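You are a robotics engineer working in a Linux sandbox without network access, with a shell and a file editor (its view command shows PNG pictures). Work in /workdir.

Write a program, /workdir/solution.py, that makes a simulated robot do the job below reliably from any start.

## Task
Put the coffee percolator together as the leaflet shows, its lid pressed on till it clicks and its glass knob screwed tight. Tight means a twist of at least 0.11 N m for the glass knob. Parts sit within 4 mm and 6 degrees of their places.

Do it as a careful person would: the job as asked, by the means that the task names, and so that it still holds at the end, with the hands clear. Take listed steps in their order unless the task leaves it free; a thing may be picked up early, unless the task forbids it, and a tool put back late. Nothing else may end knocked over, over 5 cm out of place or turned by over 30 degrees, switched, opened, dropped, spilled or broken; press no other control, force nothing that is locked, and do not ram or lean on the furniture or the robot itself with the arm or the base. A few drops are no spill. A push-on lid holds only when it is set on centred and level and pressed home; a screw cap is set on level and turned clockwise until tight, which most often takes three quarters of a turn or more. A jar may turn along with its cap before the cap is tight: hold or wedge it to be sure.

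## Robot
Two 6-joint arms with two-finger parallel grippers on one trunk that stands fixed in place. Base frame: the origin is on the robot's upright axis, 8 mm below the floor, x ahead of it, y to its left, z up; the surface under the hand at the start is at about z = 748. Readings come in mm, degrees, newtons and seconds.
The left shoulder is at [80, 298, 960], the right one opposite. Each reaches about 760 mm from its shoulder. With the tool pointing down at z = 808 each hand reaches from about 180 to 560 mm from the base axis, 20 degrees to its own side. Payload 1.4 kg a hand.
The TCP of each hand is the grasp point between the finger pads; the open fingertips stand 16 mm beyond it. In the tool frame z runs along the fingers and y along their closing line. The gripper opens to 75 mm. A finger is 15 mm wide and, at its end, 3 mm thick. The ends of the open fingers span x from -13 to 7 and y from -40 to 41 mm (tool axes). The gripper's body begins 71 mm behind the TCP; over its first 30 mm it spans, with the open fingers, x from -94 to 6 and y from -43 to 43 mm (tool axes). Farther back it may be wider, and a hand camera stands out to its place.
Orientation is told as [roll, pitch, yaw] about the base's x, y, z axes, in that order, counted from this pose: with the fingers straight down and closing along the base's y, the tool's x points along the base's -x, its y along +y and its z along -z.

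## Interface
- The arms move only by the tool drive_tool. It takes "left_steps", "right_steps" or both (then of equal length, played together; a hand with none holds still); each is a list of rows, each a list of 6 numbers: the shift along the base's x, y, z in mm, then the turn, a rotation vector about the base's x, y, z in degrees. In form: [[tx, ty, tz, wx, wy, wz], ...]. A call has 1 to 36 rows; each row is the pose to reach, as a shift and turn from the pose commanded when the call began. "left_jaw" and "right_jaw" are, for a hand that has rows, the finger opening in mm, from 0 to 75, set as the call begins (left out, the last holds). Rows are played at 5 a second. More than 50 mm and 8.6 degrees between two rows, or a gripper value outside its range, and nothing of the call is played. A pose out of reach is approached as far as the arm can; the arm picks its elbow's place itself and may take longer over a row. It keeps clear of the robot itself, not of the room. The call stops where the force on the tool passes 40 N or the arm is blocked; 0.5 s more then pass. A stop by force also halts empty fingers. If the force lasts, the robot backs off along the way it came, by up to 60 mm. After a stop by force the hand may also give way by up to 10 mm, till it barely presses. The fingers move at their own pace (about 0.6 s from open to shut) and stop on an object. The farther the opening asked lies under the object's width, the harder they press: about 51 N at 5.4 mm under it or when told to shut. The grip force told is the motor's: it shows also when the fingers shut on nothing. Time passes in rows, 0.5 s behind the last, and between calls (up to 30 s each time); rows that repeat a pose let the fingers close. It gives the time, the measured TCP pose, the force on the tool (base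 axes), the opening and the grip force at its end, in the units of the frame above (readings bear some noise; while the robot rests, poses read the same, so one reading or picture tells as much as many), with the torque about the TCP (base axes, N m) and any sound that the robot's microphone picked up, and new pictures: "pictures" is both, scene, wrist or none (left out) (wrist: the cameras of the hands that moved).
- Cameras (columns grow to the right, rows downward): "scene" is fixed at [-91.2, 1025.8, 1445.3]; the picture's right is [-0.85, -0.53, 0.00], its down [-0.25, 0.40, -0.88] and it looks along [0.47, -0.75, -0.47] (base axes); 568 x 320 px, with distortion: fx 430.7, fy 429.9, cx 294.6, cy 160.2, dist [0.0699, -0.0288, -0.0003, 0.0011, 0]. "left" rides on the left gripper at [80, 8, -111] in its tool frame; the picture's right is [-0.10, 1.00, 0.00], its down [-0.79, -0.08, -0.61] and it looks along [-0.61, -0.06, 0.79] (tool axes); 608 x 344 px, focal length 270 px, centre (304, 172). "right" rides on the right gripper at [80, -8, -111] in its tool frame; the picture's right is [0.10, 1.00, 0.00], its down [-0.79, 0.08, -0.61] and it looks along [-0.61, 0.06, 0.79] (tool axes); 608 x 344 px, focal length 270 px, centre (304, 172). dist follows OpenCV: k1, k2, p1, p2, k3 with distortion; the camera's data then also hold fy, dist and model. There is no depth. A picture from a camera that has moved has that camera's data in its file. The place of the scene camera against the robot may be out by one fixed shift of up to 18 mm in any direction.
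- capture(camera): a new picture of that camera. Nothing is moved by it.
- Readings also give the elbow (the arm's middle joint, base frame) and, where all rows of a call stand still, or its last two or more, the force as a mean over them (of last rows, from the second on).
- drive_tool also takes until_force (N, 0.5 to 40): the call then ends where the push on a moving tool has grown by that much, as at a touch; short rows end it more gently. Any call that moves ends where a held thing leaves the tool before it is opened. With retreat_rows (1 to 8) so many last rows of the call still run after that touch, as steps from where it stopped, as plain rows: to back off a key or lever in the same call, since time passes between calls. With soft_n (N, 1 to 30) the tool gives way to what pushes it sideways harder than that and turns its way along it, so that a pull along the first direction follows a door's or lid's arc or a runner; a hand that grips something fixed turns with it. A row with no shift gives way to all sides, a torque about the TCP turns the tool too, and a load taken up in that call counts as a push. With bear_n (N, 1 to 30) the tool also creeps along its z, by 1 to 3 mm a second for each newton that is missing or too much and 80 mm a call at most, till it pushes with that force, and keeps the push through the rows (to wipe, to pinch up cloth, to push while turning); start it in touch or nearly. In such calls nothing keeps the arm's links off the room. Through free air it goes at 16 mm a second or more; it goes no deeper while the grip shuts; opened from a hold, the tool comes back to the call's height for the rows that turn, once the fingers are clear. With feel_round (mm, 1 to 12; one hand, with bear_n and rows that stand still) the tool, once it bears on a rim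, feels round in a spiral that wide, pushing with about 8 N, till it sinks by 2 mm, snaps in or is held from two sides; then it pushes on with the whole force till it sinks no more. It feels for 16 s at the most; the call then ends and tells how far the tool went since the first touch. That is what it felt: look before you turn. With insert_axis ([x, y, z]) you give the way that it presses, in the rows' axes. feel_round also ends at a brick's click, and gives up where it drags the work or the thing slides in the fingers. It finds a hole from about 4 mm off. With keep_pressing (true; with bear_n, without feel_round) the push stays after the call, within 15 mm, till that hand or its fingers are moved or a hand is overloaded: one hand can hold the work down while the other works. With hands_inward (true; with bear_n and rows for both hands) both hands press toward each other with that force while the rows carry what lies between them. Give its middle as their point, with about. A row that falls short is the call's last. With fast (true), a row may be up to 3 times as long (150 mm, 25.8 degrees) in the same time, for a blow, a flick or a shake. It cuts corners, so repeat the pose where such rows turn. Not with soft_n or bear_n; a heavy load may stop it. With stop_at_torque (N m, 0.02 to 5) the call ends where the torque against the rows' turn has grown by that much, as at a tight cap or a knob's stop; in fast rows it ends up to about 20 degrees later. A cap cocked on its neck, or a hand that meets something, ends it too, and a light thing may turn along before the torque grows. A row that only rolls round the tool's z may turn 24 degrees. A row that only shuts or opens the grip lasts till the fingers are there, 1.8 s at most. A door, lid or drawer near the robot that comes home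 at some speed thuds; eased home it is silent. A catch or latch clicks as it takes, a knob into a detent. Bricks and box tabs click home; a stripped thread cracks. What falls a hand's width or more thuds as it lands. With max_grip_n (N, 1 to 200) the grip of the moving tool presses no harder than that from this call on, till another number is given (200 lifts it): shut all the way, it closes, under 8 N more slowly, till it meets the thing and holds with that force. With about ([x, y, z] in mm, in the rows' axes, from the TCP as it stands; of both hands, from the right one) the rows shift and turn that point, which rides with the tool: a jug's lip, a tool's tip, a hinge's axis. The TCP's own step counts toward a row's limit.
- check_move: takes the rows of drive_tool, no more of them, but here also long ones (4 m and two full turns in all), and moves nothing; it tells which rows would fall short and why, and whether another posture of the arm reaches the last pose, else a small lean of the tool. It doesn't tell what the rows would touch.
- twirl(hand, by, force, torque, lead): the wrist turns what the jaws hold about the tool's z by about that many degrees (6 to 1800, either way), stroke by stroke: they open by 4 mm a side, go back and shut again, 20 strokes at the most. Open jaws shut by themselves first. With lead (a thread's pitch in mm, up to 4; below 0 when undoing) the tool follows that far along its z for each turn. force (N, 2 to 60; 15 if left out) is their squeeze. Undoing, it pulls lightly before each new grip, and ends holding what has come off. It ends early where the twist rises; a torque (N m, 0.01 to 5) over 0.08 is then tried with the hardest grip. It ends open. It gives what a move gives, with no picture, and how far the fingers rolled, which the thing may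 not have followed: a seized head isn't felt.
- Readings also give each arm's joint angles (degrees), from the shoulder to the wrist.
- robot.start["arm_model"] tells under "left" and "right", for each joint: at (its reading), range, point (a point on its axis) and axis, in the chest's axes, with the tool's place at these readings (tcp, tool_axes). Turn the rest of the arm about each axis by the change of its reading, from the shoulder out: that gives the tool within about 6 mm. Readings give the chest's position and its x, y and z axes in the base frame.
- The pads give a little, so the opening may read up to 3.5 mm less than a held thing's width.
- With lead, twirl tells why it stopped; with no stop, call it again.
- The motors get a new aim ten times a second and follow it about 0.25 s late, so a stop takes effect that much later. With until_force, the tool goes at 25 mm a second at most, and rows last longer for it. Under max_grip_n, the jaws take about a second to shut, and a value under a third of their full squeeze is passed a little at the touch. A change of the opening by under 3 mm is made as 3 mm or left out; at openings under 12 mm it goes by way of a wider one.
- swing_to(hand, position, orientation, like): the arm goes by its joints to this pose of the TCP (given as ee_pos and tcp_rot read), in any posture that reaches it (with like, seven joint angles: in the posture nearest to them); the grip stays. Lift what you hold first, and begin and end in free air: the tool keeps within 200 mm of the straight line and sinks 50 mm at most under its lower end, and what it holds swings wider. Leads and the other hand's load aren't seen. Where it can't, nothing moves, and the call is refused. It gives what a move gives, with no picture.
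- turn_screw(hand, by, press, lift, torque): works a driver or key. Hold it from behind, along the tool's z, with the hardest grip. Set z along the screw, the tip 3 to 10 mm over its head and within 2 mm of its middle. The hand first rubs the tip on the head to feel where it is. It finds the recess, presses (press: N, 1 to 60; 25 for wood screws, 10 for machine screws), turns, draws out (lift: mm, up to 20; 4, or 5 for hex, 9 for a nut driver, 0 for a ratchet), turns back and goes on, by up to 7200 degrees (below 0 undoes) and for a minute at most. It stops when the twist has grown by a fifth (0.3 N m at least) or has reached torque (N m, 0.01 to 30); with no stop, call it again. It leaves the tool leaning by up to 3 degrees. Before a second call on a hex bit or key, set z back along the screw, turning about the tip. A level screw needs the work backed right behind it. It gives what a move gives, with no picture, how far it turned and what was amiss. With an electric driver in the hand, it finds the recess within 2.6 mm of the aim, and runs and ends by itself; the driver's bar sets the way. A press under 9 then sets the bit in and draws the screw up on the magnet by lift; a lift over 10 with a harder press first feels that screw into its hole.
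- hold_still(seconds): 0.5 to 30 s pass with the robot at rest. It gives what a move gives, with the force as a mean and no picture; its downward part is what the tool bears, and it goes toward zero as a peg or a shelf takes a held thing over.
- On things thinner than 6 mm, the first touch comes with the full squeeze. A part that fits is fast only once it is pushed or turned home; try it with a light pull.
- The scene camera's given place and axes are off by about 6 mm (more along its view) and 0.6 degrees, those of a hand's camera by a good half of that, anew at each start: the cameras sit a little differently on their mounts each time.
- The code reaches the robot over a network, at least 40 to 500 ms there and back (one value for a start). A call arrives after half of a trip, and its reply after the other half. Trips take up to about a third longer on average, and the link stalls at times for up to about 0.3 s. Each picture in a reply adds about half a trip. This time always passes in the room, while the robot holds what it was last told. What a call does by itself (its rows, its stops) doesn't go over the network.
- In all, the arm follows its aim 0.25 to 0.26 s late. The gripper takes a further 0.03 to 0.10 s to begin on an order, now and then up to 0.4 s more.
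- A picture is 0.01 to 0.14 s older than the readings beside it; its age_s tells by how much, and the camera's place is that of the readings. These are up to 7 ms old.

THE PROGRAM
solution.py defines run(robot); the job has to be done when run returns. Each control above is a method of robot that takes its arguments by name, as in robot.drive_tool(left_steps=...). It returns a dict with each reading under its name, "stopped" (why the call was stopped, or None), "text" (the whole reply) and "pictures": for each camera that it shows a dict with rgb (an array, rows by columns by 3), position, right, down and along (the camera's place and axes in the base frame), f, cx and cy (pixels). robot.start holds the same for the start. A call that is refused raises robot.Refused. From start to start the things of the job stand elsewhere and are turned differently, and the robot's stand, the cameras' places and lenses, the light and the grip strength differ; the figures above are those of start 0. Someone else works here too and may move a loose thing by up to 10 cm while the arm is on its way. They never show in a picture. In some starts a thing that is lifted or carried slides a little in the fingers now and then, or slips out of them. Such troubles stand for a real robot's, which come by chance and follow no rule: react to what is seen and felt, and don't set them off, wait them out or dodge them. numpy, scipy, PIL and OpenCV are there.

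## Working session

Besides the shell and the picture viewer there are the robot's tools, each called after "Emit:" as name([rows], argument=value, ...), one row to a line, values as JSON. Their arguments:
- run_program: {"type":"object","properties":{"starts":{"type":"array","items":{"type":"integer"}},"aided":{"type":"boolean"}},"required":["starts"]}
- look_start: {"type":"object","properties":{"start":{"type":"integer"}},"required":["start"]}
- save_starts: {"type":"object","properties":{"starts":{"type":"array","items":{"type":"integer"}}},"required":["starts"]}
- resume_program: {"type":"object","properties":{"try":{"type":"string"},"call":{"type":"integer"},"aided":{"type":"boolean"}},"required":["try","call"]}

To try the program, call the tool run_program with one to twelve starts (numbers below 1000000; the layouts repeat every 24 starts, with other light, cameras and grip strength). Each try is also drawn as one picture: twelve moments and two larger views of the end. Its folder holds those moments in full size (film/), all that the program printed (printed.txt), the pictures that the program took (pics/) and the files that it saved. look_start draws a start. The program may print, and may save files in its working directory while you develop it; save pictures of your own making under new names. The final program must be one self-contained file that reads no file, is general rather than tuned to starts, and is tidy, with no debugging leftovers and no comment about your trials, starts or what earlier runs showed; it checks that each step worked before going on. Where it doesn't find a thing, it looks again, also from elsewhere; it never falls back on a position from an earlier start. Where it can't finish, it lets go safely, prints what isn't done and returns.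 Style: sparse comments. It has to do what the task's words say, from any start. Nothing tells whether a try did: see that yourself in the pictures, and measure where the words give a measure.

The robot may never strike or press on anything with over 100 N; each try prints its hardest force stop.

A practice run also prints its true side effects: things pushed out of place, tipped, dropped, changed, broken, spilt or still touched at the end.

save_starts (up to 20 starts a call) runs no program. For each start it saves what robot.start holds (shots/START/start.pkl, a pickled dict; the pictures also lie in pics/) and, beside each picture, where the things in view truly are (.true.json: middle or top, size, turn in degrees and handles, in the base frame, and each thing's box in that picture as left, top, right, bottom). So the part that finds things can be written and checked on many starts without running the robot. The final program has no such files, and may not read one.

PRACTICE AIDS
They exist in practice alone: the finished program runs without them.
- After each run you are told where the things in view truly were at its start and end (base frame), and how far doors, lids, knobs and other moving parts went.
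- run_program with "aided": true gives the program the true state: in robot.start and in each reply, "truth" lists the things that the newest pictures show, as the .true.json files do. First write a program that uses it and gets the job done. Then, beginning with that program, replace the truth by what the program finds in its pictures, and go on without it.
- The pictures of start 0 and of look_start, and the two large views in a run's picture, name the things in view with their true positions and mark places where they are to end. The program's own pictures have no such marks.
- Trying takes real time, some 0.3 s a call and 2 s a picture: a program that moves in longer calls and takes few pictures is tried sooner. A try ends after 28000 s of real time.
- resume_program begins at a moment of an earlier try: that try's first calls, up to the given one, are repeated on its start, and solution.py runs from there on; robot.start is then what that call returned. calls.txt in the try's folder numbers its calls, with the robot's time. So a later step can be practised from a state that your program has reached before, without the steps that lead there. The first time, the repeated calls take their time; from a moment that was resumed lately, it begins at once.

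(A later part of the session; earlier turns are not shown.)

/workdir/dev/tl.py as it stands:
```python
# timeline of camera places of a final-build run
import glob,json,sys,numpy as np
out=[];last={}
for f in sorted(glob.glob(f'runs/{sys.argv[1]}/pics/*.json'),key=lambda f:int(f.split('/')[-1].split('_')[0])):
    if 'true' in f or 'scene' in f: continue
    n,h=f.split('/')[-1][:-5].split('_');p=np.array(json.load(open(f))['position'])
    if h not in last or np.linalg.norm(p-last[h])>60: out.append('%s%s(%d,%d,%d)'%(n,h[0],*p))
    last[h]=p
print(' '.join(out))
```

Emit:
run_program(starts=[564,565,566,567,568,569,570,571,572,573,574,575])

```text
start 564: the program ran to its end; ended at 859 s after 472 calls; force stops 0; side effects: none; picture: runs/089_start564/film.png
truly, at the start (base frame, mm): percolator pot middle [625.0, -55.0, 823.0], turned -94.0 degrees; pump stem middle [755.0, -117.0, 827.0], turned -143.0 degrees; stem spring middle [487.0, -89.0, 758.0], turned 154.0 degrees; coffee basket middle [674.0, 116.0, 768.0], turned 173.0 degrees; mesh filter middle [497.0, 199.0, 765.0], turned -141.0 degrees; spreader plate middle [679.0, -306.0, 755.0], turned 140.0 degrees; seal ring middle [488.0, 29.0, 752.0], turned 90.0 degrees; percolator lid middle [511.0, -331.0, 767.0], turned -99.0 degrees; glass knob middle [478.0, -155.0, 764.0], turned -71.0 degrees; rubber grommet middle [483.0, -568.0, 755.0], turned -96.0 degrees; burner thumb nut middle [472.0, -677.0, 754.0], turned -96.0 degrees; large burner cap middle [569.0, -566.0, 752.0], turned -96.0 degrees
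truly, at the end (base frame, mm): percolator pot middle [557.0, -59.0, 823.0], turned -92.0 degrees; seal ring middle [557.0, -46.0, 914.0], turned 50.0 degrees; percolator lid middle [558.0, -46.0, 909.0], turned -78.0 degrees; glass knob middle [558.0, -46.0, 934.0], turned -123.0 degrees; cover thumb nut middle [554.0, 348.0, 754.0], turned -96.0 degrees; cover thumb nut middle [562.0, 422.0, 754.0], turned -96.0 degrees; rubber grommet middle [483.0, -568.0, 755.0], turned -96.0 degrees; rubber grommet middle [478.0, -620.0, 755.0], turned -96.0 degrees; large burner cap middle [569.0, -566.0, 752.0], turned -96.0 degrees
The percolator is assembled.

start 565: the program ran to its end; ended at 892 s after 474 calls; force stops 0; side effects: none; picture: runs/089_start565/film.png
truly, at the start (base frame, mm): percolator pot middle [548.0, 11.0, 810.0], turned -33.0 degrees; pump stem middle [580.0, 185.0, 814.0], turned 112.0 degrees; stem spring middle [281.0, 76.0, 745.0], turned 53.0 degrees; coffee basket middle [423.0, 222.0, 756.0], turned 94.0 degrees; mesh filter middle [275.0, 324.0, 752.0], turned 172.0 degrees; spreader plate middle [559.0, -160.0, 742.0], turned 15.0 degrees; seal ring middle [285.0, -35.0, 739.0], turned -144.0 degrees; percolator lid middle [385.0, -191.0, 754.0], turned -3.0 degrees; glass knob middle [390.0, 25.0, 751.0], turned -43.0 degrees; cover thumb nut middle [335.0, 438.0, 741.0], turned -91.0 degrees; panel cover middle [509.0, 379.0, 767.0], turned -1.0 degrees; cover thumb nut middle [337.0, 513.0, 741.0], turned -91.0 degrees
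truly, at the end (base frame, mm): percolator pot middle [467.0, -57.0, 810.0], turned -12.0 degrees; seal ring middle [453.0, -54.0, 902.0], turned 177.0 degrees; percolator lid middle [454.0, -54.0, 897.0], turned -3.0 degrees; glass knob middle [454.0, -54.0, 921.0], turned -50.0 degrees; cover thumb nut middle [335.0, 438.0, 741.0], turned -91.0 degrees; rubber grommet middle [337.0, -481.0, 742.0], turned -91.0 degrees; cover thumb nut middle [337.0, 513.0, 741.0], turned -91.0 degrees; rubber grommet middle [335.0, -533.0, 742.0], turned -91.0 degrees; large burner cap middle [422.0, -472.0, 739.0], turned -91.0 degrees; panel cover middle [509.0, 379.0, 767.0], turned -1.0 degrees; burner thumb nut middle [334.0, -590.0, 741.0], turned -91.0 degrees; large flame ring middle [415.0, -561.0, 740.0], turned -91.0 degrees; drip bowl middle [547.0, -470.0, 742.0], turned -91.0 degrees; large burner head middle [412.0, -649.0, 746.0], turned -91.0 degrees; fuse panel middle [509.0, 599.0, 786.0], turned -91.0 degrees; pan support middle [543.0, -619.0, 767.0], turned -91.0 degrees
The percolator is assembled.

start 566: the program ran to its end; ended at 794 s after 543 calls; force stops 0; side effects: none; picture: runs/089_start566/film.png
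truly, at the start (base frame, mm): percolator pot middle [655.0, -105.0, 820.0], turned -146.0 degrees; pump stem middle [632.0, 183.0, 823.0], turned -129.0 degrees; stem spring middle [450.0, -8.0, 755.0], turned 154.0 degrees; coffee basket middle [550.0, 55.0, 765.0], turned -86.0 degrees; mesh filter middle [431.0, 200.0, 762.0], turned -97.0 degrees; spreader plate middle [673.0, -287.0, 752.0], turned -167.0 degrees; seal ring middle [424.0, -101.0, 749.0], turned 87.0 degrees; percolator lid middle [441.0, -235.0, 764.0], turned 60.0 degrees; glass knob middle [408.0, 98.0, 761.0], turned 173.0 degrees; cover thumb nut middle [435.0, 436.0, 751.0], turned -88.0 degrees; cover thumb nut middle [437.0, 361.0, 751.0], turned -88.0 degrees; spares holder middle [432.0, 636.0, 754.0], turned -88.0 degrees; fuse panel middle [601.0, 532.0, 796.0], turned -88.0 degrees; panel cover middle [614.0, 312.0, 776.0], turned 2.0 degrees
truly, at the end (base frame, mm): percolator pot middle [522.0, -87.0, 820.0], turned -84.0 degrees; seal ring middle [520.0, -74.0, 911.0], turned 18.0 degrees; percolator lid middle [520.0, -74.0, 906.0], turned 66.0 degrees; glass knob middle [520.0, -74.0, 931.0], turned 142.0 degrees; cover thumb nut middle [437.0, 361.0, 751.0], turned -88.0 degrees; rubber grommet middle [496.0, -556.0, 751.0], turned -88.0 degrees; panel cover middle [614.0, 312.0, 776.0], turned 2.0 degrees; rubber grommet middle [498.0, -608.0, 751.0], turned -88.0 degrees; fuse panel middle [601.0, 532.0, 796.0], turned -88.0 degrees; large burner cap middle [581.0, -542.0, 749.0], turned -88.0 degrees
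The percolator is assembled.

start 567: the program ran to its end; ended at 760 s after 427 calls; force stops 0; side effects: none; picture: runs/089_start567/film.png
truly, at the start (base frame, mm): percolator pot middle [555.0, -18.0, 819.0], turned -138.0 degrees; pump stem middle [606.0, 227.0, 823.0], turned -50.0 degrees; stem spring middle [299.0, 60.0, 754.0], turned 116.0 degrees; coffee basket middle [489.0, 154.0, 764.0], turned 110.0 degrees; mesh filter middle [338.0, 233.0, 761.0], turned -57.0 degrees; spreader plate middle [608.0, -197.0, 751.0], turned 171.0 degrees; seal ring middle [389.0, 12.0, 748.0], turned 178.0 degrees; percolator lid middle [431.0, -219.0, 763.0], turned 80.0 degrees; glass knob middle [350.0, -111.0, 760.0], turned -86.0 degrees; rubber grommet middle [416.0, -491.0, 751.0], turned -86.0 degrees; rubber grommet middle [419.0, -543.0, 751.0], turned -86.0 degrees; burner thumb nut middle [423.0, -600.0, 750.0], turned -86.0 degrees; large burner cap middle [500.0, -474.0, 748.0], turned -86.0 degrees; large flame ring middle [501.0, -563.0, 749.0], turned -86.0 degrees; cover thumb nut middle [328.0, 424.0, 750.0], turned -86.0 degrees; panel cover middle [506.0, 381.0, 776.0], turned 4.0 degrees
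truly, at the end (base frame, mm): percolator pot middle [465.0, -52.0, 819.0], turned -118.0 degrees; seal ring middle [471.0, -40.0, 910.0], turned 154.0 degrees; percolator lid middle [471.0, -40.0, 905.0], turned 93.0 degrees; glass knob middle [471.0, -40.0, 930.0], turned -128.0 degrees; rubber grommet middle [416.0, -491.0, 751.0], turned -86.0 degrees; panel cover middle [506.0, 381.0, 776.0], turned 4.0 degrees; rubber grommet middle [419.0, -543.0, 751.0], turned -86.0 degrees; large burner cap middle [500.0, -474.0, 748.0], turned -86.0 degrees; burner thumb nut middle [423.0, -600.0, 750.0], turned -86.0 degrees; large flame ring middle [501.0, -563.0, 749.0], turned -86.0 degrees; drip bowl middle [624.0, -461.0, 750.0], turned -86.0 degrees
The percolator is assembled.

start 568: the program ran to its end; ended at 652 s after 432 calls; force stops 0; side effects: none; picture: runs/089_start568/film.png
truly, at the start (base frame, mm): percolator pot middle [624.0, 51.0, 813.0], turned 176.0 degrees; pump stem middle [618.0, 275.0, 816.0], turned -109.0 degrees; stem spring middle [389.0, 126.0, 748.0], turned 143.0 degrees; coffee basket middle [502.0, 200.0, 758.0], turned -180.0 degrees; mesh filter middle [373.0, 220.0, 754.0], turned -37.0 degrees; spreader plate middle [734.0, -159.0, 745.0], turned 110.0 degrees; seal ring middle [417.0, -110.0, 742.0], turned -29.0 degrees; percolator lid middle [544.0, -117.0, 757.0], turned -84.0 degrees; glass knob middle [438.0, 66.0, 753.0], turned -18.0 degrees; rubber grommet middle [502.0, -453.0, 744.0], turned -84.0 degrees; rubber grommet middle [507.0, -505.0, 744.0], turned -84.0 degrees; burner thumb nut middle [513.0, -562.0, 744.0], turned -84.0 degrees; large burner cap middle [585.0, -434.0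, 742.0], turned -84.0 degrees; large flame ring middle [590.0, -523.0, 742.0], turned -84.0 degrees; cover thumb nut middle [383.0, 458.0, 744.0], turned -84.0 degrees; large burner head middle [599.0, -610.0, 749.0], turned -84.0 degrees
truly, at the end (base frame, mm): percolator pot middle [519.0, 19.0, 813.0], turned -167.0 degrees; seal ring middle [531.0, 22.0, 904.0], turned -32.0 degrees; percolator lid middle [532.0, 22.0, 899.0], turned -87.0 degrees; glass knob middle [532.0, 22.0, 923.0], turned -35.0 degrees; cover thumb nut middle [383.0, 458.0, 744.0], turned -84.0 degrees; cover thumb nut middle [375.0, 533.0, 744.0], turned -84.0 degrees; rubber grommet middle [502.0, -453.0, 744.0], turned -84.0 degrees; panel cover middle [563.0, 421.0, 769.0], turned 6.0 degrees; rubber grommet middle [507.0, -505.0, 744.0], turned -84.0 degrees; burner thumb nut middle [513.0, -562.0, 744.0], turned -84.0 degrees; large burner cap middle [585.0, -434.0, 742.0], turned -84.0 degrees; large flame ring middle [590.0, -523.0, 742.0], turned -84.0 degrees
The percolator is assembled.

start 569: the program ran to its end; ended at 650 s after 438 calls; force stops 0; side effects: none; picture: runs/089_start569/film.png
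truly, at the start (base frame, mm): percolator pot middle [521.0, -120.0, 817.0], turned -5.0 degrees; pump stem middle [691.0, -115.0, 820.0], turned 159.0 degrees; stem spring middle [501.0, -275.0, 752.0], turned -12.0 degrees; coffee basket middle [664.0, 63.0, 762.0], turned -52.0 degrees; mesh filter middle [464.0, 145.0, 758.0], turned 157.0 degrees; spreader plate middle [680.0, -276.0, 749.0], turned 174.0 degrees; seal ring middle [364.0, -104.0, 746.0], turned 95.0 degrees; percolator lid middle [398.0, -269.0, 761.0], turned 1.0 degrees; glass knob middle [542.0, -222.0, 757.0], turned 117.0 degrees; rubber grommet middle [396.0, -559.0, 748.0], turned -95.0 degrees; large burner cap middle [481.0, -555.0, 746.0], turned -95.0 degrees; cover thumb nut middle [446.0, 358.0, 748.0], turned -95.0 degrees; rubber grommet middle [391.0, -611.0, 748.0], turned -95.0 degrees
truly, at the end (base frame, mm): percolator pot middle [418.0, 18.0, 817.0], turned 11.0 degrees; seal ring middle [405.0, 16.0, 908.0], turned 103.0 degrees; percolator lid middle [405.0, 16.0, 903.0], turned 16.0 degrees; glass knob middle [405.0, 16.0, 927.0], turned 131.0 degrees; rubber grommet middle [396.0, -559.0, 748.0], turned -95.0 degrees; rubber grommet middle [391.0, -611.0, 748.0], turned -95.0 degrees; large burner cap middle [481.0, -555.0, 746.0], turned -95.0 degrees; panel cover middle [616.0, 289.0, 773.0], turned -5.0 degrees; burner thumb nut middle [387.0, -668.0, 748.0], turned -95.0 degrees; large flame ring middle [469.0, -643.0, 746.0], turned -95.0 degrees
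The percolator is assembled.

start 570: the program ran to its end; ended at 637 s after 446 calls; force stops 0; side effects: none; picture: runs/089_start570/film.png
truly, at the start (base frame, mm): percolator pot middle [432.0, 30.0, 815.0], turned -73.0 degrees; pump stem middle [627.0, -61.0, 818.0], turned -131.0 degrees; stem spring middle [465.0, 177.0, 750.0], turned 170.0 degrees; coffee basket middle [676.0, 119.0, 760.0], turned -134.0 degrees; mesh filter middle [556.0, 184.0, 756.0], turned -126.0 degrees; spreader plate middle [513.0, -251.0, 747.0], turned 110.0 degrees; seal ring middle [598.0, -164.0, 744.0], turned -64.0 degrees; percolator lid middle [363.0, -173.0, 759.0], turned -121.0 degrees; glass knob middle [314.0, -67.0, 755.0], turned -125.0 degrees; pan support middle [239.0, -595.0, 772.0], turned -129.0 degrees; large burner cap middle [232.0, -405.0, 744.0], turned -129.0 degrees; drip bowl middle [332.0, -479.0, 746.0], turned -129.0 degrees; large flame ring middle [172.0, -471.0, 744.0], turned -129.0 degrees; rubber grommet middle [158.0, -360.0, 746.0], turned -129.0 degrees
truly, at the end (base frame, mm): percolator pot middle [426.0, 30.0, 815.0], turned -79.0 degrees; seal ring middle [425.0, 43.0, 906.0], turned -44.0 degrees; percolator lid middle [424.0, 43.0, 901.0], turned -110.0 degrees; glass knob middle [424.0, 43.0, 925.0], turned -140.0 degrees; large burner cap middle [232.0, -405.0, 744.0], turned -129.0 degrees; rubber grommet middle [158.0, -360.0, 746.0], turned -129.0 degrees; drip bowl middle [332.0, -479.0, 746.0], turned -129.0 degrees; large flame ring middle [172.0, -471.0, 744.0], turned -129.0 degrees; pan support middle [239.0, -595.0, 772.0], turned -129.0 degrees
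Setback: stopped in row 5 (left hand): the held thing left the tool; the commanded pose is now the measured one
The percolator is assembled.

start 571: the program ran to its end; ended at 953 s after 496 calls; force stops 0; side effects: none; picture: runs/089_start571/film.png
truly, at the start (base frame, mm): percolator pot middle [587.0, -112.0, 807.0], turned 180.0 degrees; pump stem middle [677.0, 120.0, 811.0], turned 8.0 degrees; stem spring middle [420.0, -110.0, 742.0], turned 2.0 degrees; coffee basket middle [560.0, 24.0, 752.0], turned -91.0 degrees; mesh filter middle [418.0, 163.0, 749.0], turned -100.0 degrees; spreader plate middle [656.0, -300.0, 739.0], turned 130.0 degrees; seal ring middle [355.0, -274.0, 736.0], turned 36.0 degrees; percolator lid middle [467.0, -273.0, 751.0], turned 163.0 degrees; glass knob middle [417.0, -39.0, 748.0], turned 105.0 degrees; cover thumb nut middle [457.0, 428.0, 738.0], turned -96.0 degrees; cover thumb nut middle [449.0, 354.0, 738.0], turned -96.0 degrees; spares holder middle [483.0, 627.0, 742.0], turned -96.0 degrees; rubber grommet middle [375.0, -562.0, 739.0], turned -96.0 degrees; large burner cap middle [460.0, -560.0, 736.0], turned -96.0 degrees; panel cover middle [617.0, 280.0, 764.0], turned -6.0 degrees; fuse panel middle [635.0, 500.0, 783.0], turned -96.0 degrees
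truly, at the end (base frame, mm): percolator pot middle [432.0, 53.0, 807.0], turned -173.0 degrees; spreader plate middle [443.0, 55.0, 869.0], turned 172.0 degrees; seal ring middle [445.0, 55.0, 898.0], turned 115.0 degrees; percolator lid middle [445.0, 55.0, 893.0], turned -160.0 degrees; glass knob middle [445.0, 55.0, 918.0], turned 66.0 degrees; cover thumb nut middle [449.0, 354.0, 738.0], turned -96.0 degrees; rubber grommet middle [375.0, -562.0, 739.0], turned -96.0 degrees; rubber grommet middle [369.0, -614.0, 739.0], turned -96.0 degrees; large burner cap middle [460.0, -560.0, 736.0], turned -96.0 degrees; panel cover middle [617.0, 280.0, 764.0], turned -6.0 degrees; burner thumb nut middle [363.0, -670.0, 738.0], turned -96.0 degrees; large flame ring middle [446.0, -648.0, 737.0], turned -96.0 degrees
Setback: the pot is not where it was
The percolator is assembled.

start 572: the program ran to its end; ended at 715 s after 450 calls; force stops 0; side effects: none; picture: runs/089_start572/film.png
truly, at the start (base frame, mm): percolator pot middle [691.0, -93.0, 814.0], turned -14.0 degrees; pump stem middle [715.0, 56.0, 817.0], turned 97.0 degrees; stem spring middle [501.0, -142.0, 749.0], turned 174.0 degrees; coffee basket middle [558.0, 67.0, 759.0], turned 137.0 degrees; mesh filter middle [435.0, 67.0, 755.0], turned -2.0 degrees; spreader plate middle [694.0, -269.0, 746.0], turned 15.0 degrees; seal ring middle [402.0, -152.0, 743.0], turned -66.0 degrees; percolator lid middle [492.0, -340.0, 758.0], turned -136.0 degrees; glass knob middle [561.0, -215.0, 754.0], turned 161.0 degrees; cover thumb nut middle [474.0, 339.0, 745.0], turned -91.0 degrees
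truly, at the end (base frame, mm): percolator pot middle [446.0, -48.0, 814.0], turned 9.0 degrees; seal ring middle [434.0, -51.0, 905.0], turned -51.0 degrees; percolator lid middle [434.0, -50.0, 900.0], turned -109.0 degrees; glass knob middle [434.0, -50.0, 924.0], turned 171.0 degrees; rubber grommet middle [480.0, -580.0, 745.0], turned -91.0 degrees; rubber grommet middle [479.0, -632.0, 745.0], turned -91.0 degrees; panel cover middle [648.0, 281.0, 770.0], turned -1.0 degrees; large burner cap middle [566.0, -570.0, 743.0], turned -91.0 degrees
The percolator is assembled.

start 573: the program ran to its end; ended at 649 s after 414 calls; force stops 0; side effects: none; picture: runs/089_start573/film.png
truly, at the start (base frame, mm): percolator pot middle [427.0, -268.0, 822.0], turned -134.0 degrees; pump stem middle [648.0, -219.0, 826.0], turned -91.0 degrees; stem spring middle [573.0, -345.0, 757.0], turned 65.0 degrees; coffee basket middle [591.0, -109.0, 767.0], turned 32.0 degrees; mesh filter middle [474.0, -3.0, 764.0], turned 119.0 degrees; spreader plate middle [325.0, -436.0, 754.0], turned -43.0 degrees; seal ring middle [486.0, -440.0, 751.0], turned -72.0 degrees; percolator lid middle [194.0, -338.0, 766.0], turned 120.0 degrees; glass knob middle [282.0, -211.0, 763.0], turned -124.0 degrees; leaflet middle [626.0, -533.0, 880.0], turned -135.0 degrees; drip bowl middle [145.0, -680.0, 753.0], turned -138.0 degrees; large burner cap middle [57.0, -591.0, 751.0], turned -138.0 degrees
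truly, at the end (base frame, mm): percolator pot middle [395.0, -116.0, 822.0], turned -88.0 degrees; pump stem middle [393.0, -104.0, 830.0], turned -68.0 degrees; spreader plate middle [393.0, -103.0, 884.0], turned 23.0 degrees; seal ring middle [486.0, -440.0, 751.0], turned -72.0 degrees; percolator lid middle [194.0, -338.0, 766.0], turned 120.0 degrees; glass knob middle [485.0, 8.0, 763.0], turned -88.0 degrees; large burner cap middle [57.0, -591.0, 751.0], turned -138.0 degrees; leaflet middle [626.0, -533.0, 880.0], turned -135.0 degrees; drip bowl middle [145.0, -680.0, 753.0], turned -138.0 degrees
Setback: the lid was not found
Setback: the lid was not found
Setback: a pose was not reached
Setback: a pose was not reached
Setback: a pose was not reached
Not fitted: lid, seal ring, knob

start 574: the program ran to its end; ended at 763 s after 537 calls; force stops 0; side effects: none; picture: runs/089_start574/film.png
truly, at the start (base frame, mm): percolator pot middle [539.0, 24.0, 805.0], turned -99.0 degrees; pump stem middle [627.0, 335.0, 809.0], turned -96.0 degrees; stem spring middle [452.0, 193.0, 740.0], turned -17.0 degrees; coffee basket middle [491.0, 292.0, 750.0], turned -120.0 degrees; mesh filter middle [353.0, 323.0, 747.0], turned -152.0 degrees; spreader plate middle [544.0, -147.0, 737.0], turned 87.0 degrees; seal ring middle [538.0, 186.0, 734.0], turned 177.0 degrees; percolator lid middle [364.0, -94.0, 749.0], turned 9.0 degrees; glass knob middle [390.0, 68.0, 746.0], turned 27.0 degrees; rubber grommet middle [457.0, -422.0, 737.0], turned -86.0 degrees; rubber grommet middle [461.0, -473.0, 737.0], turned -86.0 degrees; burner thumb nut middle [465.0, -530.0, 736.0], turned -86.0 degrees; large burner cap middle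 [541.0, -404.0, 734.0], turned -86.0 degrees; cover thumb nut middle [362.0, 492.0, 736.0], turned -86.0 degrees; panel cover middle [540.0, 451.0, 762.0], turned 4.0 degrees; large flame ring middle [543.0, -493.0, 735.0], turned -86.0 degrees
truly, at the end (base frame, mm): percolator pot middle [483.0, -2.0, 805.0], turned -143.0 degrees; seal ring middle [493.0, 6.0, 896.0], turned 109.0 degrees; percolator lid middle [493.0, 5.0, 891.0], turned -47.0 degrees; glass knob middle [493.0, 5.0, 916.0], turned -34.0 degrees; rubber grommet middle [457.0, -422.0, 737.0], turned -86.0 degrees; rubber grommet middle [461.0, -473.0, 737.0], turned -86.0 degrees; panel cover middle [540.0, 451.0, 762.0], turned 4.0 degrees; burner thumb nut middle [465.0, -530.0, 736.0], turned -86.0 degrees; large burner cap middle [541.0, -404.0, 734.0], turned -86.0 degrees; large flame ring middle [543.0, -493.0, 735.0], turned -86.0 degrees; large burner head middle [550.0, -581.0, 741.0], turned -86.0 degrees
The percolator is assembled.

start 575: the program ran to its end; ended at 668 s after 430 calls; force stops 0; side effects: none; picture: runs/089_start575/film.png
truly, at the start (base frame, mm): percolator pot middle [517.0, -96.0, 815.0], turned 170.0 degrees; pump stem middle [649.0, 38.0, 819.0], turned 11.0 degrees; stem spring middle [672.0, -246.0, 750.0], turned -12.0 degrees; coffee basket middle [529.0, 78.0, 760.0], turned 67.0 degrees; mesh filter middle [386.0, 163.0, 757.0], turned 26.0 degrees; spreader plate middle [554.0, -238.0, 747.0], turned 14.0 degrees; seal ring middle [379.0, 7.0, 744.0], turned 45.0 degrees; percolator lid middle [377.0, -277.0, 759.0], turned 67.0 degrees; glass knob middle [369.0, -121.0, 756.0], turned -32.0 degrees; cover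 thumb nut middle [456.0, 337.0, 746.0], turned -96.0 degrees
truly, at the end (base frame, mm): percolator pot middle [518.0, -95.0, 815.0], turned 163.0 degrees; seal ring middle [530.0, -98.0, 906.0], turned 9.0 degrees; percolator lid middle [530.0, -98.0, 901.0], turned 59.0 degrees; glass knob middle [530.0, -98.0, 926.0], turned -57.0 degrees; cover thumb nut middle [456.0, 337.0, 746.0], turned -96.0 degrees; cover thumb nut middle [463.0, 411.0, 746.0], turned -96.0 degrees; rubber grommet middle [387.0, -580.0, 747.0], turned -96.0 degrees; rubber grommet middle [381.0, -631.0, 747.0], turned -96.0 degrees; large burner cap middle [472.0, -577.0, 744.0], turned -96.0 degrees; panel cover middle [624.0, 264.0, 772.0], turned -6.0 degrees; spares holder middle [489.0, 610.0, 749.0], turned -96.0 degrees; burner thumb nut middle [376.0, -688.0, 746.0], turned -96.0 degrees; large flame ring middle [458.0, -665.0, 745.0], turned -96.0 degrees
The percolator is assembled.
```

```bash
cd /workdir; python3 dev/tl.py 089_start573 | tail -75 | cut -c1-150
```

```text
000l(227,306,1120) 000r(223,-455,1122) 009l(196,211,1107) 012l(296,124,1092) 014l(353,282,1091) 017l(392,227,1066) 019l(180,331,1097) 022r(204,-308,11
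```

View /workdir/runs/089_start573/film.png

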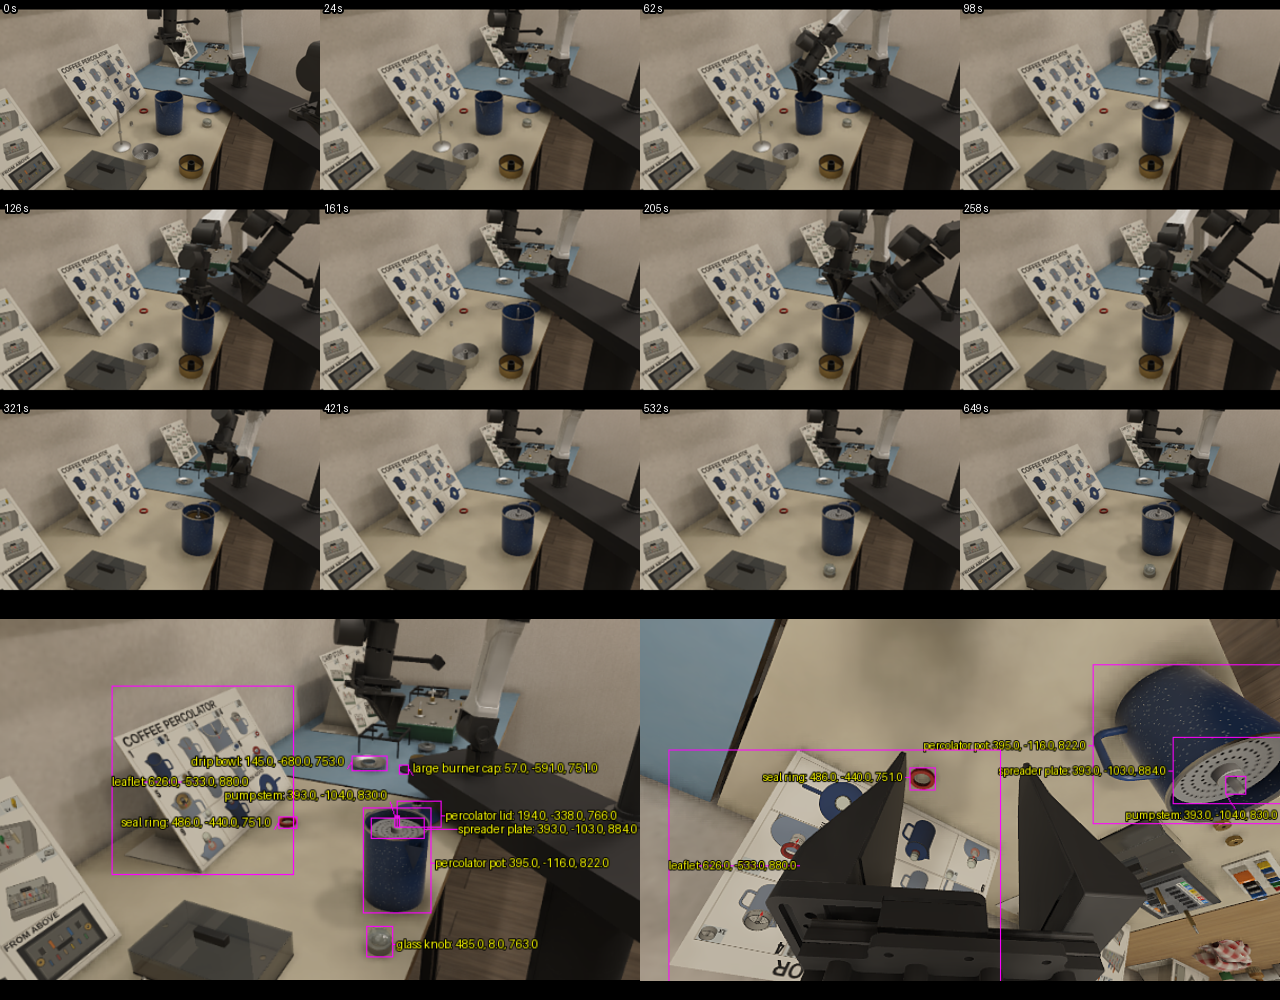

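```bash
cd /workdir && cat dev/variants.py dev/layouts.py; df -h . | tail -1; du -sh shots
```

```text
from dev.layouts import *
def xform(A,B):
    n=[k for k in names if k in A and k in B]
    a=np.array([complex(*A[k]['centre'][:2]) for k in n]);b=np.array([complex(*B[k]['centre'][:2]) for k in n])
    r=((b-b.mean())*np.conj(a-a.mean())).sum();r/=abs(r)
    return r,b.mean()-r*a.mean()
V={}
for s in S:
    r,t=xform(lay(s%24),lay(s))
    for k in V.setdefault(s%24,[]):
        if abs(k[0]-r)<.02 and abs(k[1]-t)<8: k[2].append(s);break
    else: V[s%24].append((r,t,[s]))
if __name__=='__main__':
  for l in range(24):
    for r,t,ss in V[l]:
        T=lay(ss[0]);d={k.split()[-1]:min(abs(complex(*T[k]['centre'][:2])-complex(60,y)) for y in(300,-300)) for k in names if k in T}
        print(l,'r%.0f t(%.0f,%.0f)'%(np.angle(r,1),t.real,t.imag),ss[0],'n%d'%len(ss),'pot',round(d['pot']),{k:round(v) for k,v in d.items() if v>690 and k!='pot'} or '')
import json,glob,os,numpy as np,pickle
names=['percolator pot','pump stem','stem spring','coffee basket','mesh filter','spreader plate','seal ring','percolator lid','glass knob']
def lay(s):
    T={}
    for c in ['scene','left','right']:
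        for t in json.load(open(f'/workdir/shots/{s}/pics/000_{c}.true.json'))['things']: T[t['name']]=t
    return T
S=sorted(int(os.path.basename(d)) for d in glob.glob('/workdir/shots/*'))
if __name__=='__main__':
  for s in S:
    T=lay(s);B=lay(s%24)
    n=[k for k in names if k in T and k in B]
    a=np.array([complex(*B[k]['centre'][:2]) for k in n]);b=np.array([complex(*T[k]['centre'][:2]) for k in n])
    r=((b-b.mean())*np.conj(a-a.mean())).sum();r/=abs(r)
    d={k.split()[-1]:min(abs(complex(*T[k]['centre'][:2])-complex(60,y)) for y in(300,-300)) for k in names if k in T}
    print(s,'rot %.0f res %.0f'%(np.angle(r,1),abs(b-b.mean()-r*(a-a.mean())).max()),'pot',round(d['pot']),{k:round(v) for k,v in d.items() if v>640 and k!='pot'})
/dev/vda        252G   32G   50G  39% /
511M	shots
```

Emit:
save_starts(starts=[2016,2017,2018,2019,2020,2021,2022,2023,2024,2025,2026,2027,2028,2029,2030,2031,2032,2033,2034,2035])

```text
shots/2016: start.pkl, pics/000_scene.true.json, pics/000_right.true.json, pics/000_left.true.json
shots/2017: start.pkl, pics/000_scene.true.json, pics/000_right.true.json, pics/000_left.true.json
shots/2018: start.pkl, pics/000_scene.true.json, pics/000_right.true.json, pics/000_left.true.json
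shots/2019: start.pkl, pics/000_scene.true.json, pics/000_right.true.json, pics/000_left.true.json
shots/2020: start.pkl, pics/000_scene.true.json, pics/000_right.true.json, pics/000_left.true.json
shots/2021: start.pkl, pics/000_scene.true.json, pics/000_right.true.json, pics/000_left.true.json
shots/2022: start.pkl, pics/000_scene.true.json, pics/000_right.true.json, pics/000_left.true.json
shots/2023: start.pkl, pics/000_scene.true.json, pics/000_right.true.json, pics/000_left.true.json
shots/2024: start.pkl, pics/000_scene.true.json, pics/000_right.true.json, pics/000_left.true.json
shots/2025: start.pkl, pics/000_scene.true.json, pics/000_right.true.json, pics/000_left.true.json
shots/2026: start.pkl, pics/000_scene.true.json, pics/000_right.true.json, pics/000_left.true.json
shots/2027: start.pkl, pics/000_scene.true.json, pics/000_right.true.json, pics/000_left.true.json
shots/2028: start.pkl, pics/000_scene.true.json, pics/000_right.true.json, pics/000_left.true.json
shots/2029: start.pkl, pics/000_scene.true.json, pics/000_right.true.json, pics/000_left.true.json
shots/2030: start.pkl, pics/000_scene.true.json, pics/000_right.true.json, pics/000_left.true.json
shots/2031: start.pkl, pics/000_scene.true.json, pics/000_right.true.json, pics/000_left.true.json
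shots/2032: start.pkl, pics/000_scene.true.json, pics/000_right.true.json, pics/000_left.true.json
shots/2033: start.pkl, pics/000_scene.true.json, pics/000_right.true.json, pics/000_left.true.json
shots/2034: start.pkl, pics/000_scene.true.json, pics/000_right.true.json, pics/000_left.true.json
shots/2035: start.pkl, pics/000_scene.true.json, pics/000_right.true.json, pics/000_left.true.json
```

```bash
cd /workdir; python3 - <<'E'
from dev.variants import *
print(len(S),sum(len(v) for v in V.values()),'singletons',sum(len(k[2])==1 for v in V.values() for k in v))
for l in range(24): print(l,' '.join('r%.0f:%d(%d)'%(np.angle(r,1),ss[0],len(ss)) for r,t,ss in V[l]))
E
```

```text
218 54 singletons 11
0 r-0:0(8)
1 r-0:1(7) r0:529(1) r-0:1009(1)
2 r-0:2(1) r-0:50(4) r-0:506(3) r-0:1034(1)
3 r-0:3(3) r-0:51(5) r-0:1059(2)
4 r-0:4(3) r0:52(7)
5 r0:5(6) r45:533(3) r0:1037(1)
6 r0:6(8)
7 r0:7(8)
8 r0:8(8)
9 r0:9(4) r-45:57(7) r-45:81(3) r0:129(8) r0:417(1)
10 r0:10(6) r-45:1042(2)
11 r-0:11(2) r0:59(4) r-0:515(2) r-0:1043(2) r-0:1115(1)
12 r-0:12(8)
13 r-0:13(3) r0:61(4) r-0:2029(1)
14 r0:14(3) r-0:62(5) r0:86(1)
15 r-0:15(8)
16 r-0:16(2) r-0:64(8)
17 r-0:17(8)
18 r0:18(8) r45:1098(2)
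19 r-0:19(6) r0:67(2)
20 r0:20(8)
21 r0:21(2) r-0:69(4) r0:1125(1)
22 r-0:22(5) r0:1102(1)
23 r-0:23(4) r-45:1031(2)
```

Emit:
save_starts(starts=[573,2041,2042,2043,2045,2050,2051,2053,2054,2056,2058,2059,2061,2062,2063,2037,2038,2039,2044,2049])

```text
shots/573: start.pkl, pics/000_scene.true.json, pics/000_right.true.json, pics/000_left.true.json
shots/2041: start.pkl, pics/000_scene.true.json, pics/000_right.true.json, pics/000_left.true.json
shots/2042: start.pkl, pics/000_scene.true.json, pics/000_right.true.json, pics/000_left.true.json
shots/2043: start.pkl, pics/000_scene.true.json, pics/000_right.true.json, pics/000_left.true.json
shots/2045: start.pkl, pics/000_scene.true.json, pics/000_right.true.json, pics/000_left.true.json
shots/2050: start.pkl, pics/000_scene.true.json, pics/000_right.true.json, pics/000_left.true.json
shots/2051: start.pkl, pics/000_scene.true.json, pics/000_right.true.json, pics/000_left.true.json
shots/2053: start.pkl, pics/000_scene.true.json, pics/000_right.true.json, pics/000_left.true.json
shots/2054: start.pkl, pics/000_scene.true.json, pics/000_right.true.json, pics/000_left.true.json
shots/2056: start.pkl, pics/000_scene.true.json, pics/000_right.true.json, pics/000_left.true.json
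shots/2058: start.pkl, pics/000_scene.true.json, pics/000_right.true.json, pics/000_left.true.json
shots/2059: start.pkl, pics/000_scene.true.json, pics/000_right.true.json, pics/000_left.true.json
shots/2061: start.pkl, pics/000_scene.true.json, pics/000_right.true.json, pics/000_left.true.json
shots/2062: start.pkl, pics/000_scene.true.json, pics/000_right.true.json, pics/000_left.true.json
shots/2063: start.pkl, pics/000_scene.true.json, pics/000_right.true.json, pics/000_left.true.json
shots/2037: start.pkl, pics/000_scene.true.json, pics/000_right.true.json, pics/000_left.true.json
shots/2038: start.pkl, pics/000_scene.true.json, pics/000_right.true.json, pics/000_left.true.json
shots/2039: start.pkl, pics/000_scene.true.json, pics/000_right.true.json, pics/000_left.true.json
shots/2044: start.pkl, pics/000_scene.true.json, pics/000_right.true.json, pics/000_left.true.json
shots/2049: start.pkl, pics/000_scene.true.json, pics/000_right.true.json, pics/000_left.true.json
```

Emit:
save_starts(starts=[2065,2066,2067,2069,2074,2075,2077,2078,2080,2082,2083,2085,2086,2087,2064,2070,2071,2072,2076,2079])

```text
shots/2065: start.pkl, pics/000_scene.true.json, pics/000_right.true.json, pics/000_left.true.json
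shots/2066: start.pkl, pics/000_scene.true.json, pics/000_right.true.json, pics/000_left.true.json
shots/2067: start.pkl, pics/000_scene.true.json, pics/000_right.true.json, pics/000_left.true.json
shots/2069: start.pkl, pics/000_scene.true.json, pics/000_right.true.json, pics/000_left.true.json
shots/2074: start.pkl, pics/000_scene.true.json, pics/000_right.true.json, pics/000_left.true.json
shots/2075: start.pkl, pics/000_scene.true.json, pics/000_right.true.json, pics/000_left.true.json
shots/2077: start.pkl, pics/000_scene.true.json, pics/000_right.true.json, pics/000_left.true.json
shots/2078: start.pkl, pics/000_scene.true.json, pics/000_right.true.json, pics/000_left.true.json
shots/2080: start.pkl, pics/000_scene.true.json, pics/000_right.true.json, pics/000_left.true.json
shots/2082: start.pkl, pics/000_scene.true.json, pics/000_right.true.json, pics/000_left.true.json
shots/2083: start.pkl, pics/000_scene.true.json, pics/000_right.true.json, pics/000_left.true.json
shots/2085: start.pkl, pics/000_scene.true.json, pics/000_right.true.json, pics/000_left.true.json
shots/2086: start.pkl, pics/000_scene.true.json, pics/000_right.true.json, pics/000_left.true.json
shots/2087: start.pkl, pics/000_scene.true.json, pics/000_right.true.json, pics/000_left.true.json
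shots/2064: start.pkl, pics/000_scene.true.json, pics/000_right.true.json, pics/000_left.true.json
shots/2070: start.pkl, pics/000_scene.true.json, pics/000_right.true.json, pics/000_left.true.json
shots/2071: start.pkl, pics/000_scene.true.json, pics/000_right.true.json, pics/000_left.true.json
shots/2072: start.pkl, pics/000_scene.true.json, pics/000_right.true.json, pics/000_left.true.json
shots/2076: start.pkl, pics/000_scene.true.json, pics/000_right.true.json, pics/000_left.true.json
shots/2079: start.pkl, pics/000_scene.true.json, pics/000_right.true.json, pics/000_left.true.json
```

Emit:
save_starts(starts=[2089,2090,2091,2093,2098,2099,2101,2102,2104,2106,2107,2109,2110,2111,2081,2084,2092,2097,2105,2108])

```text
shots/2089: start.pkl, pics/000_scene.true.json, pics/000_right.true.json, pics/000_left.true.json
shots/2090: start.pkl, pics/000_scene.true.json, pics/000_right.true.json, pics/000_left.true.json
shots/2091: start.pkl, pics/000_scene.true.json, pics/000_right.true.json, pics/000_left.true.json
shots/2093: start.pkl, pics/000_scene.true.json, pics/000_right.true.json, pics/000_left.true.json
shots/2098: start.pkl, pics/000_scene.true.json, pics/000_right.true.json, pics/000_left.true.json
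shots/2099: start.pkl, pics/000_scene.true.json, pics/000_right.true.json, pics/000_left.true.json
shots/2101: start.pkl, pics/000_scene.true.json, pics/000_right.true.json, pics/000_left.true.json
shots/2102: start.pkl, pics/000_scene.true.json, pics/000_right.true.json, pics/000_left.true.json
shots/2104: start.pkl, pics/000_scene.true.json, pics/000_right.true.json, pics/000_left.true.json
shots/2106: start.pkl, pics/000_scene.true.json, pics/000_right.true.json, pics/000_left.true.json
shots/2107: start.pkl, pics/000_scene.true.json, pics/000_right.true.json, pics/000_left.true.json
shots/2109: start.pkl, pics/000_scene.true.json, pics/000_right.true.json, pics/000_left.true.json
shots/2110: start.pkl, pics/000_scene.true.json, pics/000_right.true.json, pics/000_left.true.json
shots/2111: start.pkl, pics/000_scene.true.json, pics/000_right.true.json, pics/000_left.true.json
shots/2081: start.pkl, pics/000_scene.true.json, pics/000_right.true.json, pics/000_left.true.json
shots/2084: start.pkl, pics/000_scene.true.json, pics/000_right.true.json, pics/000_left.true.json
shots/2092: start.pkl, pics/000_scene.true.json, pics/000_right.true.json, pics/000_left.true.json
shots/2097: start.pkl, pics/000_scene.true.json, pics/000_right.true.json, pics/000_left.true.json
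shots/2105: start.pkl, pics/000_scene.true.json, pics/000_right.true.json, pics/000_left.true.json
shots/2108: start.pkl, pics/000_scene.true.json, pics/000_right.true.json, pics/000_left.true.json
```

Emit:
save_starts(starts=[2113,2114,2115,2117,2122,2123,2125,2126,2128,2130,2131,2133,2134,2135,2112,2118,2119,2120,2124,2127])

```text
shots/2113: start.pkl, pics/000_scene.true.json, pics/000_right.true.json, pics/000_left.true.json
shots/2114: start.pkl, pics/000_scene.true.json, pics/000_right.true.json, pics/000_left.true.json
shots/2115: start.pkl, pics/000_scene.true.json, pics/000_right.true.json, pics/000_left.true.json
shots/2117: start.pkl, pics/000_scene.true.json, pics/000_right.true.json, pics/000_left.true.json
shots/2122: start.pkl, pics/000_scene.true.json, pics/000_right.true.json, pics/000_left.true.json
shots/2123: start.pkl, pics/000_scene.true.json, pics/000_right.true.json, pics/000_left.true.json
shots/2125: start.pkl, pics/000_scene.true.json, pics/000_right.true.json, pics/000_left.true.json
shots/2126: start.pkl, pics/000_scene.true.json, pics/000_right.true.json, pics/000_left.true.json
shots/2128: start.pkl, pics/000_scene.true.json, pics/000_right.true.json, pics/000_left.true.json
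shots/2130: start.pkl, pics/000_scene.true.json, pics/000_right.true.json, pics/000_left.true.json
shots/2131: start.pkl, pics/000_scene.true.json, pics/000_right.true.json, pics/000_left.true.json
shots/2133: start.pkl, pics/000_scene.true.json, pics/000_right.true.json, pics/000_left.true.json
shots/2134: start.pkl, pics/000_scene.true.json, pics/000_right.true.json, pics/000_left.true.json
shots/2135: start.pkl, pics/000_scene.true.json, pics/000_right.true.json, pics/000_left.true.json
shots/2112: start.pkl, pics/000_scene.true.json, pics/000_right.true.json, pics/000_left.true.json
shots/2118: start.pkl, pics/000_scene.true.json, pics/000_right.true.json, pics/000_left.true.json
shots/2119: start.pkl, pics/000_scene.true.json, pics/000_right.true.json, pics/000_left.true.json
shots/2120: start.pkl, pics/000_scene.true.json, pics/000_right.true.json, pics/000_left.true.json
shots/2124: start.pkl, pics/000_scene.true.json, pics/000_right.true.json, pics/000_left.true.json
shots/2127: start.pkl, pics/000_scene.true.json, pics/000_right.true.json, pics/000_left.true.json
```

Emit:
save_starts(starts=[2137,2138,2139,2141,2146,2147,2149,2150,2152,2154,2155,2157,2158,2159,2161,2162,2165,2181,2182,2183])

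```text
shots/2137: start.pkl, pics/000_scene.true.json, pics/000_right.true.json, pics/000_left.true.json
shots/2138: start.pkl, pics/000_scene.true.json, pics/000_right.true.json, pics/000_left.true.json
shots/2139: start.pkl, pics/000_scene.true.json, pics/000_right.true.json, pics/000_left.true.json
shots/2141: start.pkl, pics/000_scene.true.json, pics/000_right.true.json, pics/000_left.true.json
shots/2146: start.pkl, pics/000_scene.true.json, pics/000_right.true.json, pics/000_left.true.json
shots/2147: start.pkl, pics/000_scene.true.json, pics/000_right.true.json, pics/000_left.true.json
shots/2149: start.pkl, pics/000_scene.true.json, pics/000_right.true.json, pics/000_left.true.json
shots/2150: start.pkl, pics/000_scene.true.json, pics/000_right.true.json, pics/000_left.true.json
shots/2152: start.pkl, pics/000_scene.true.json, pics/000_right.true.json, pics/000_left.true.json
shots/2154: start.pkl, pics/000_scene.true.json, pics/000_right.true.json, pics/000_left.true.json
shots/2155: start.pkl, pics/000_scene.true.json, pics/000_right.true.json, pics/000_left.true.json
shots/2157: start.pkl, pics/000_scene.true.json, pics/000_right.true.json, pics/000_left.true.json
shots/2158: start.pkl, pics/000_scene.true.json, pics/000_right.true.json, pics/000_left.true.json
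shots/2159: start.pkl, pics/000_scene.true.json, pics/000_right.true.json, pics/000_left.true.json
shots/2161: start.pkl, pics/000_scene.true.json, pics/000_right.true.json, pics/000_left.true.json
shots/2162: start.pkl, pics/000_scene.true.json, pics/000_right.true.json, pics/000_left.true.json
shots/2165: start.pkl, pics/000_scene.true.json, pics/000_right.true.json, pics/000_left.true.json
shots/2181: start.pkl, pics/000_scene.true.json, pics/000_right.true.json, pics/000_left.true.json
shots/2182: start.pkl, pics/000_scene.true.json, pics/000_right.true.json, pics/000_left.true.json
shots/2183: start.pkl, pics/000_scene.true.json, pics/000_right.true.json, pics/000_left.true.json
```

Emit:
save_starts(starts=[2185,2186,2187,2189,2194,2195,2197,2198,2200,2202,2203,2205,2206,2207,2163,2171,2173,2174,2188,2193])

```text
shots/2185: start.pkl, pics/000_scene.true.json, pics/000_right.true.json, pics/000_left.true.json
shots/2186: start.pkl, pics/000_scene.true.json, pics/000_right.true.json, pics/000_left.true.json
shots/2187: start.pkl, pics/000_scene.true.json, pics/000_right.true.json, pics/000_left.true.json
shots/2189: start.pkl, pics/000_scene.true.json, pics/000_right.true.json, pics/000_left.true.json
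shots/2194: start.pkl, pics/000_scene.true.json, pics/000_right.true.json, pics/000_left.true.json
shots/2195: start.pkl, pics/000_scene.true.json, pics/000_right.true.json, pics/000_left.true.json
shots/2197: start.pkl, pics/000_scene.true.json, pics/000_right.true.json, pics/000_left.true.json
shots/2198: start.pkl, pics/000_scene.true.json, pics/000_right.true.json, pics/000_left.true.json
shots/2200: start.pkl, pics/000_scene.true.json, pics/000_right.true.json, pics/000_left.true.json
shots/2202: start.pkl, pics/000_scene.true.json, pics/000_right.true.json, pics/000_left.true.json
shots/2203: start.pkl, pics/000_scene.true.json, pics/000_right.true.json, pics/000_left.true.json
shots/2205: start.pkl, pics/000_scene.true.json, pics/000_right.true.json, pics/000_left.true.json
shots/2206: start.pkl, pics/000_scene.true.json, pics/000_right.true.json, pics/000_left.true.json
shots/2207: start.pkl, pics/000_scene.true.json, pics/000_right.true.json, pics/000_left.true.json
shots/2163: start.pkl, pics/000_scene.true.json, pics/000_right.true.json, pics/000_left.true.json
shots/2171: start.pkl, pics/000_scene.true.json, pics/000_right.true.json, pics/000_left.true.json
shots/2173: start.pkl, pics/000_scene.true.json, pics/000_right.true.json, pics/000_left.true.json
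shots/2174: start.pkl, pics/000_scene.true.json, pics/000_right.true.json, pics/000_left.true.json
shots/2188: start.pkl, pics/000_scene.true.json, pics/000_right.true.json, pics/000_left.true.json
shots/2193: start.pkl, pics/000_scene.true.json, pics/000_right.true.json, pics/000_left.true.json
```

Emit:
save_starts(starts=[2209,2210,2211,2213,2218,2219,2221,2222,2224,2226,2227,2229,2230,2231,2233,2234,2237,2253,2254,2255])

```text
shots/2209: start.pkl, pics/000_scene.true.json, pics/000_right.true.json, pics/000_left.true.json
shots/2210: start.pkl, pics/000_scene.true.json, pics/000_right.true.json, pics/000_left.true.json
shots/2211: start.pkl, pics/000_scene.true.json, pics/000_right.true.json, pics/000_left.true.json
shots/2213: start.pkl, pics/000_scene.true.json, pics/000_right.true.json, pics/000_left.true.json
shots/2218: start.pkl, pics/000_scene.true.json, pics/000_right.true.json, pics/000_left.true.json
shots/2219: start.pkl, pics/000_scene.true.json, pics/000_right.true.json, pics/000_left.true.json
shots/2221: start.pkl, pics/000_scene.true.json, pics/000_right.true.json, pics/000_left.true.json
shots/2222: start.pkl, pics/000_scene.true.json, pics/000_right.true.json, pics/000_left.true.json
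shots/2224: start.pkl, pics/000_scene.true.json, pics/000_right.true.json, pics/000_left.true.json
shots/2226: start.pkl, pics/000_scene.true.json, pics/000_right.true.json, pics/000_left.true.json
shots/2227: start.pkl, pics/000_scene.true.json, pics/000_right.true.json, pics/000_left.true.json
shots/2229: start.pkl, pics/000_scene.true.json, pics/000_right.true.json, pics/000_left.true.json
shots/2230: start.pkl, pics/000_scene.true.json, pics/000_right.true.json, pics/000_left.true.json
shots/2231: start.pkl, pics/000_scene.true.json, pics/000_right.true.json, pics/000_left.true.json
shots/2233: start.pkl, pics/000_scene.true.json, pics/000_right.true.json, pics/000_left.true.json
shots/2234: start.pkl, pics/000_scene.true.json, pics/000_right.true.json, pics/000_left.true.json
shots/2237: start.pkl, pics/000_scene.true.json, pics/000_right.true.json, pics/000_left.true.json
shots/2253: start.pkl, pics/000_scene.true.json, pics/000_right.true.json, pics/000_left.true.json
shots/2254: start.pkl, pics/000_scene.true.json, pics/000_right.true.json, pics/000_left.true.json
shots/2255: start.pkl, pics/000_scene.true.json, pics/000_right.true.json, pics/000_left.true.json
```

```bash
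cd /workdir; python3 - <<'E'
from dev.variants import *
print(len(S),sum(len(v) for v in V.values()),'singletons',sum(len(k[2])==1 for v in V.values() for k in v))
for l in range(24): print(l,' '.join('r%.0f:%d(%d)'%(np.angle(r,1),ss[0],len(ss)) for r,t,ss in V[l]))
E
```

```text
358 59 singletons 9
0 r-0:0(10)
1 r-0:1(15) r0:529(1) r-0:1009(2)
2 r-0:2(2) r-0:50(10) r-0:506(4) r-0:1034(1) r-45:2234(1)
3 r-0:3(3) r-0:51(10) r-0:1059(5)
4 r-0:4(3) r0:52(10)
5 r0:5(12) r45:533(5) r0:1037(2)
6 r0:6(10)
7 r0:7(10)
8 r0:8(10)
9 r0:9(4) r-45:57(8) r-45:81(3) r0:129(10) r0:417(1)
10 r0:10(12) r-45:1042(3)
11 r-0:11(4) r0:59(6) r-0:515(4) r-0:1043(4) r-0:1115(1)
12 r-0:12(10)
13 r-0:13(11) r0:61(4) r-0:2029(1)
14 r0:14(4) r-0:62(10) r0:86(1) r0:2054(2)
15 r-0:15(10)
16 r-0:16(2) r-0:64(15)
17 r-0:17(10)
18 r0:18(10) r45:1098(6) r0:2202(1)
19 r-0:19(13) r0:67(2)
20 r0:20(10)
21 r0:21(4) r-0:69(9) r-45:573(3) r0:1125(2)
22 r-0:22(14) r0:1102(2)
23 r-0:23(13) r-45:1031(2) r-0:2207(1)
```

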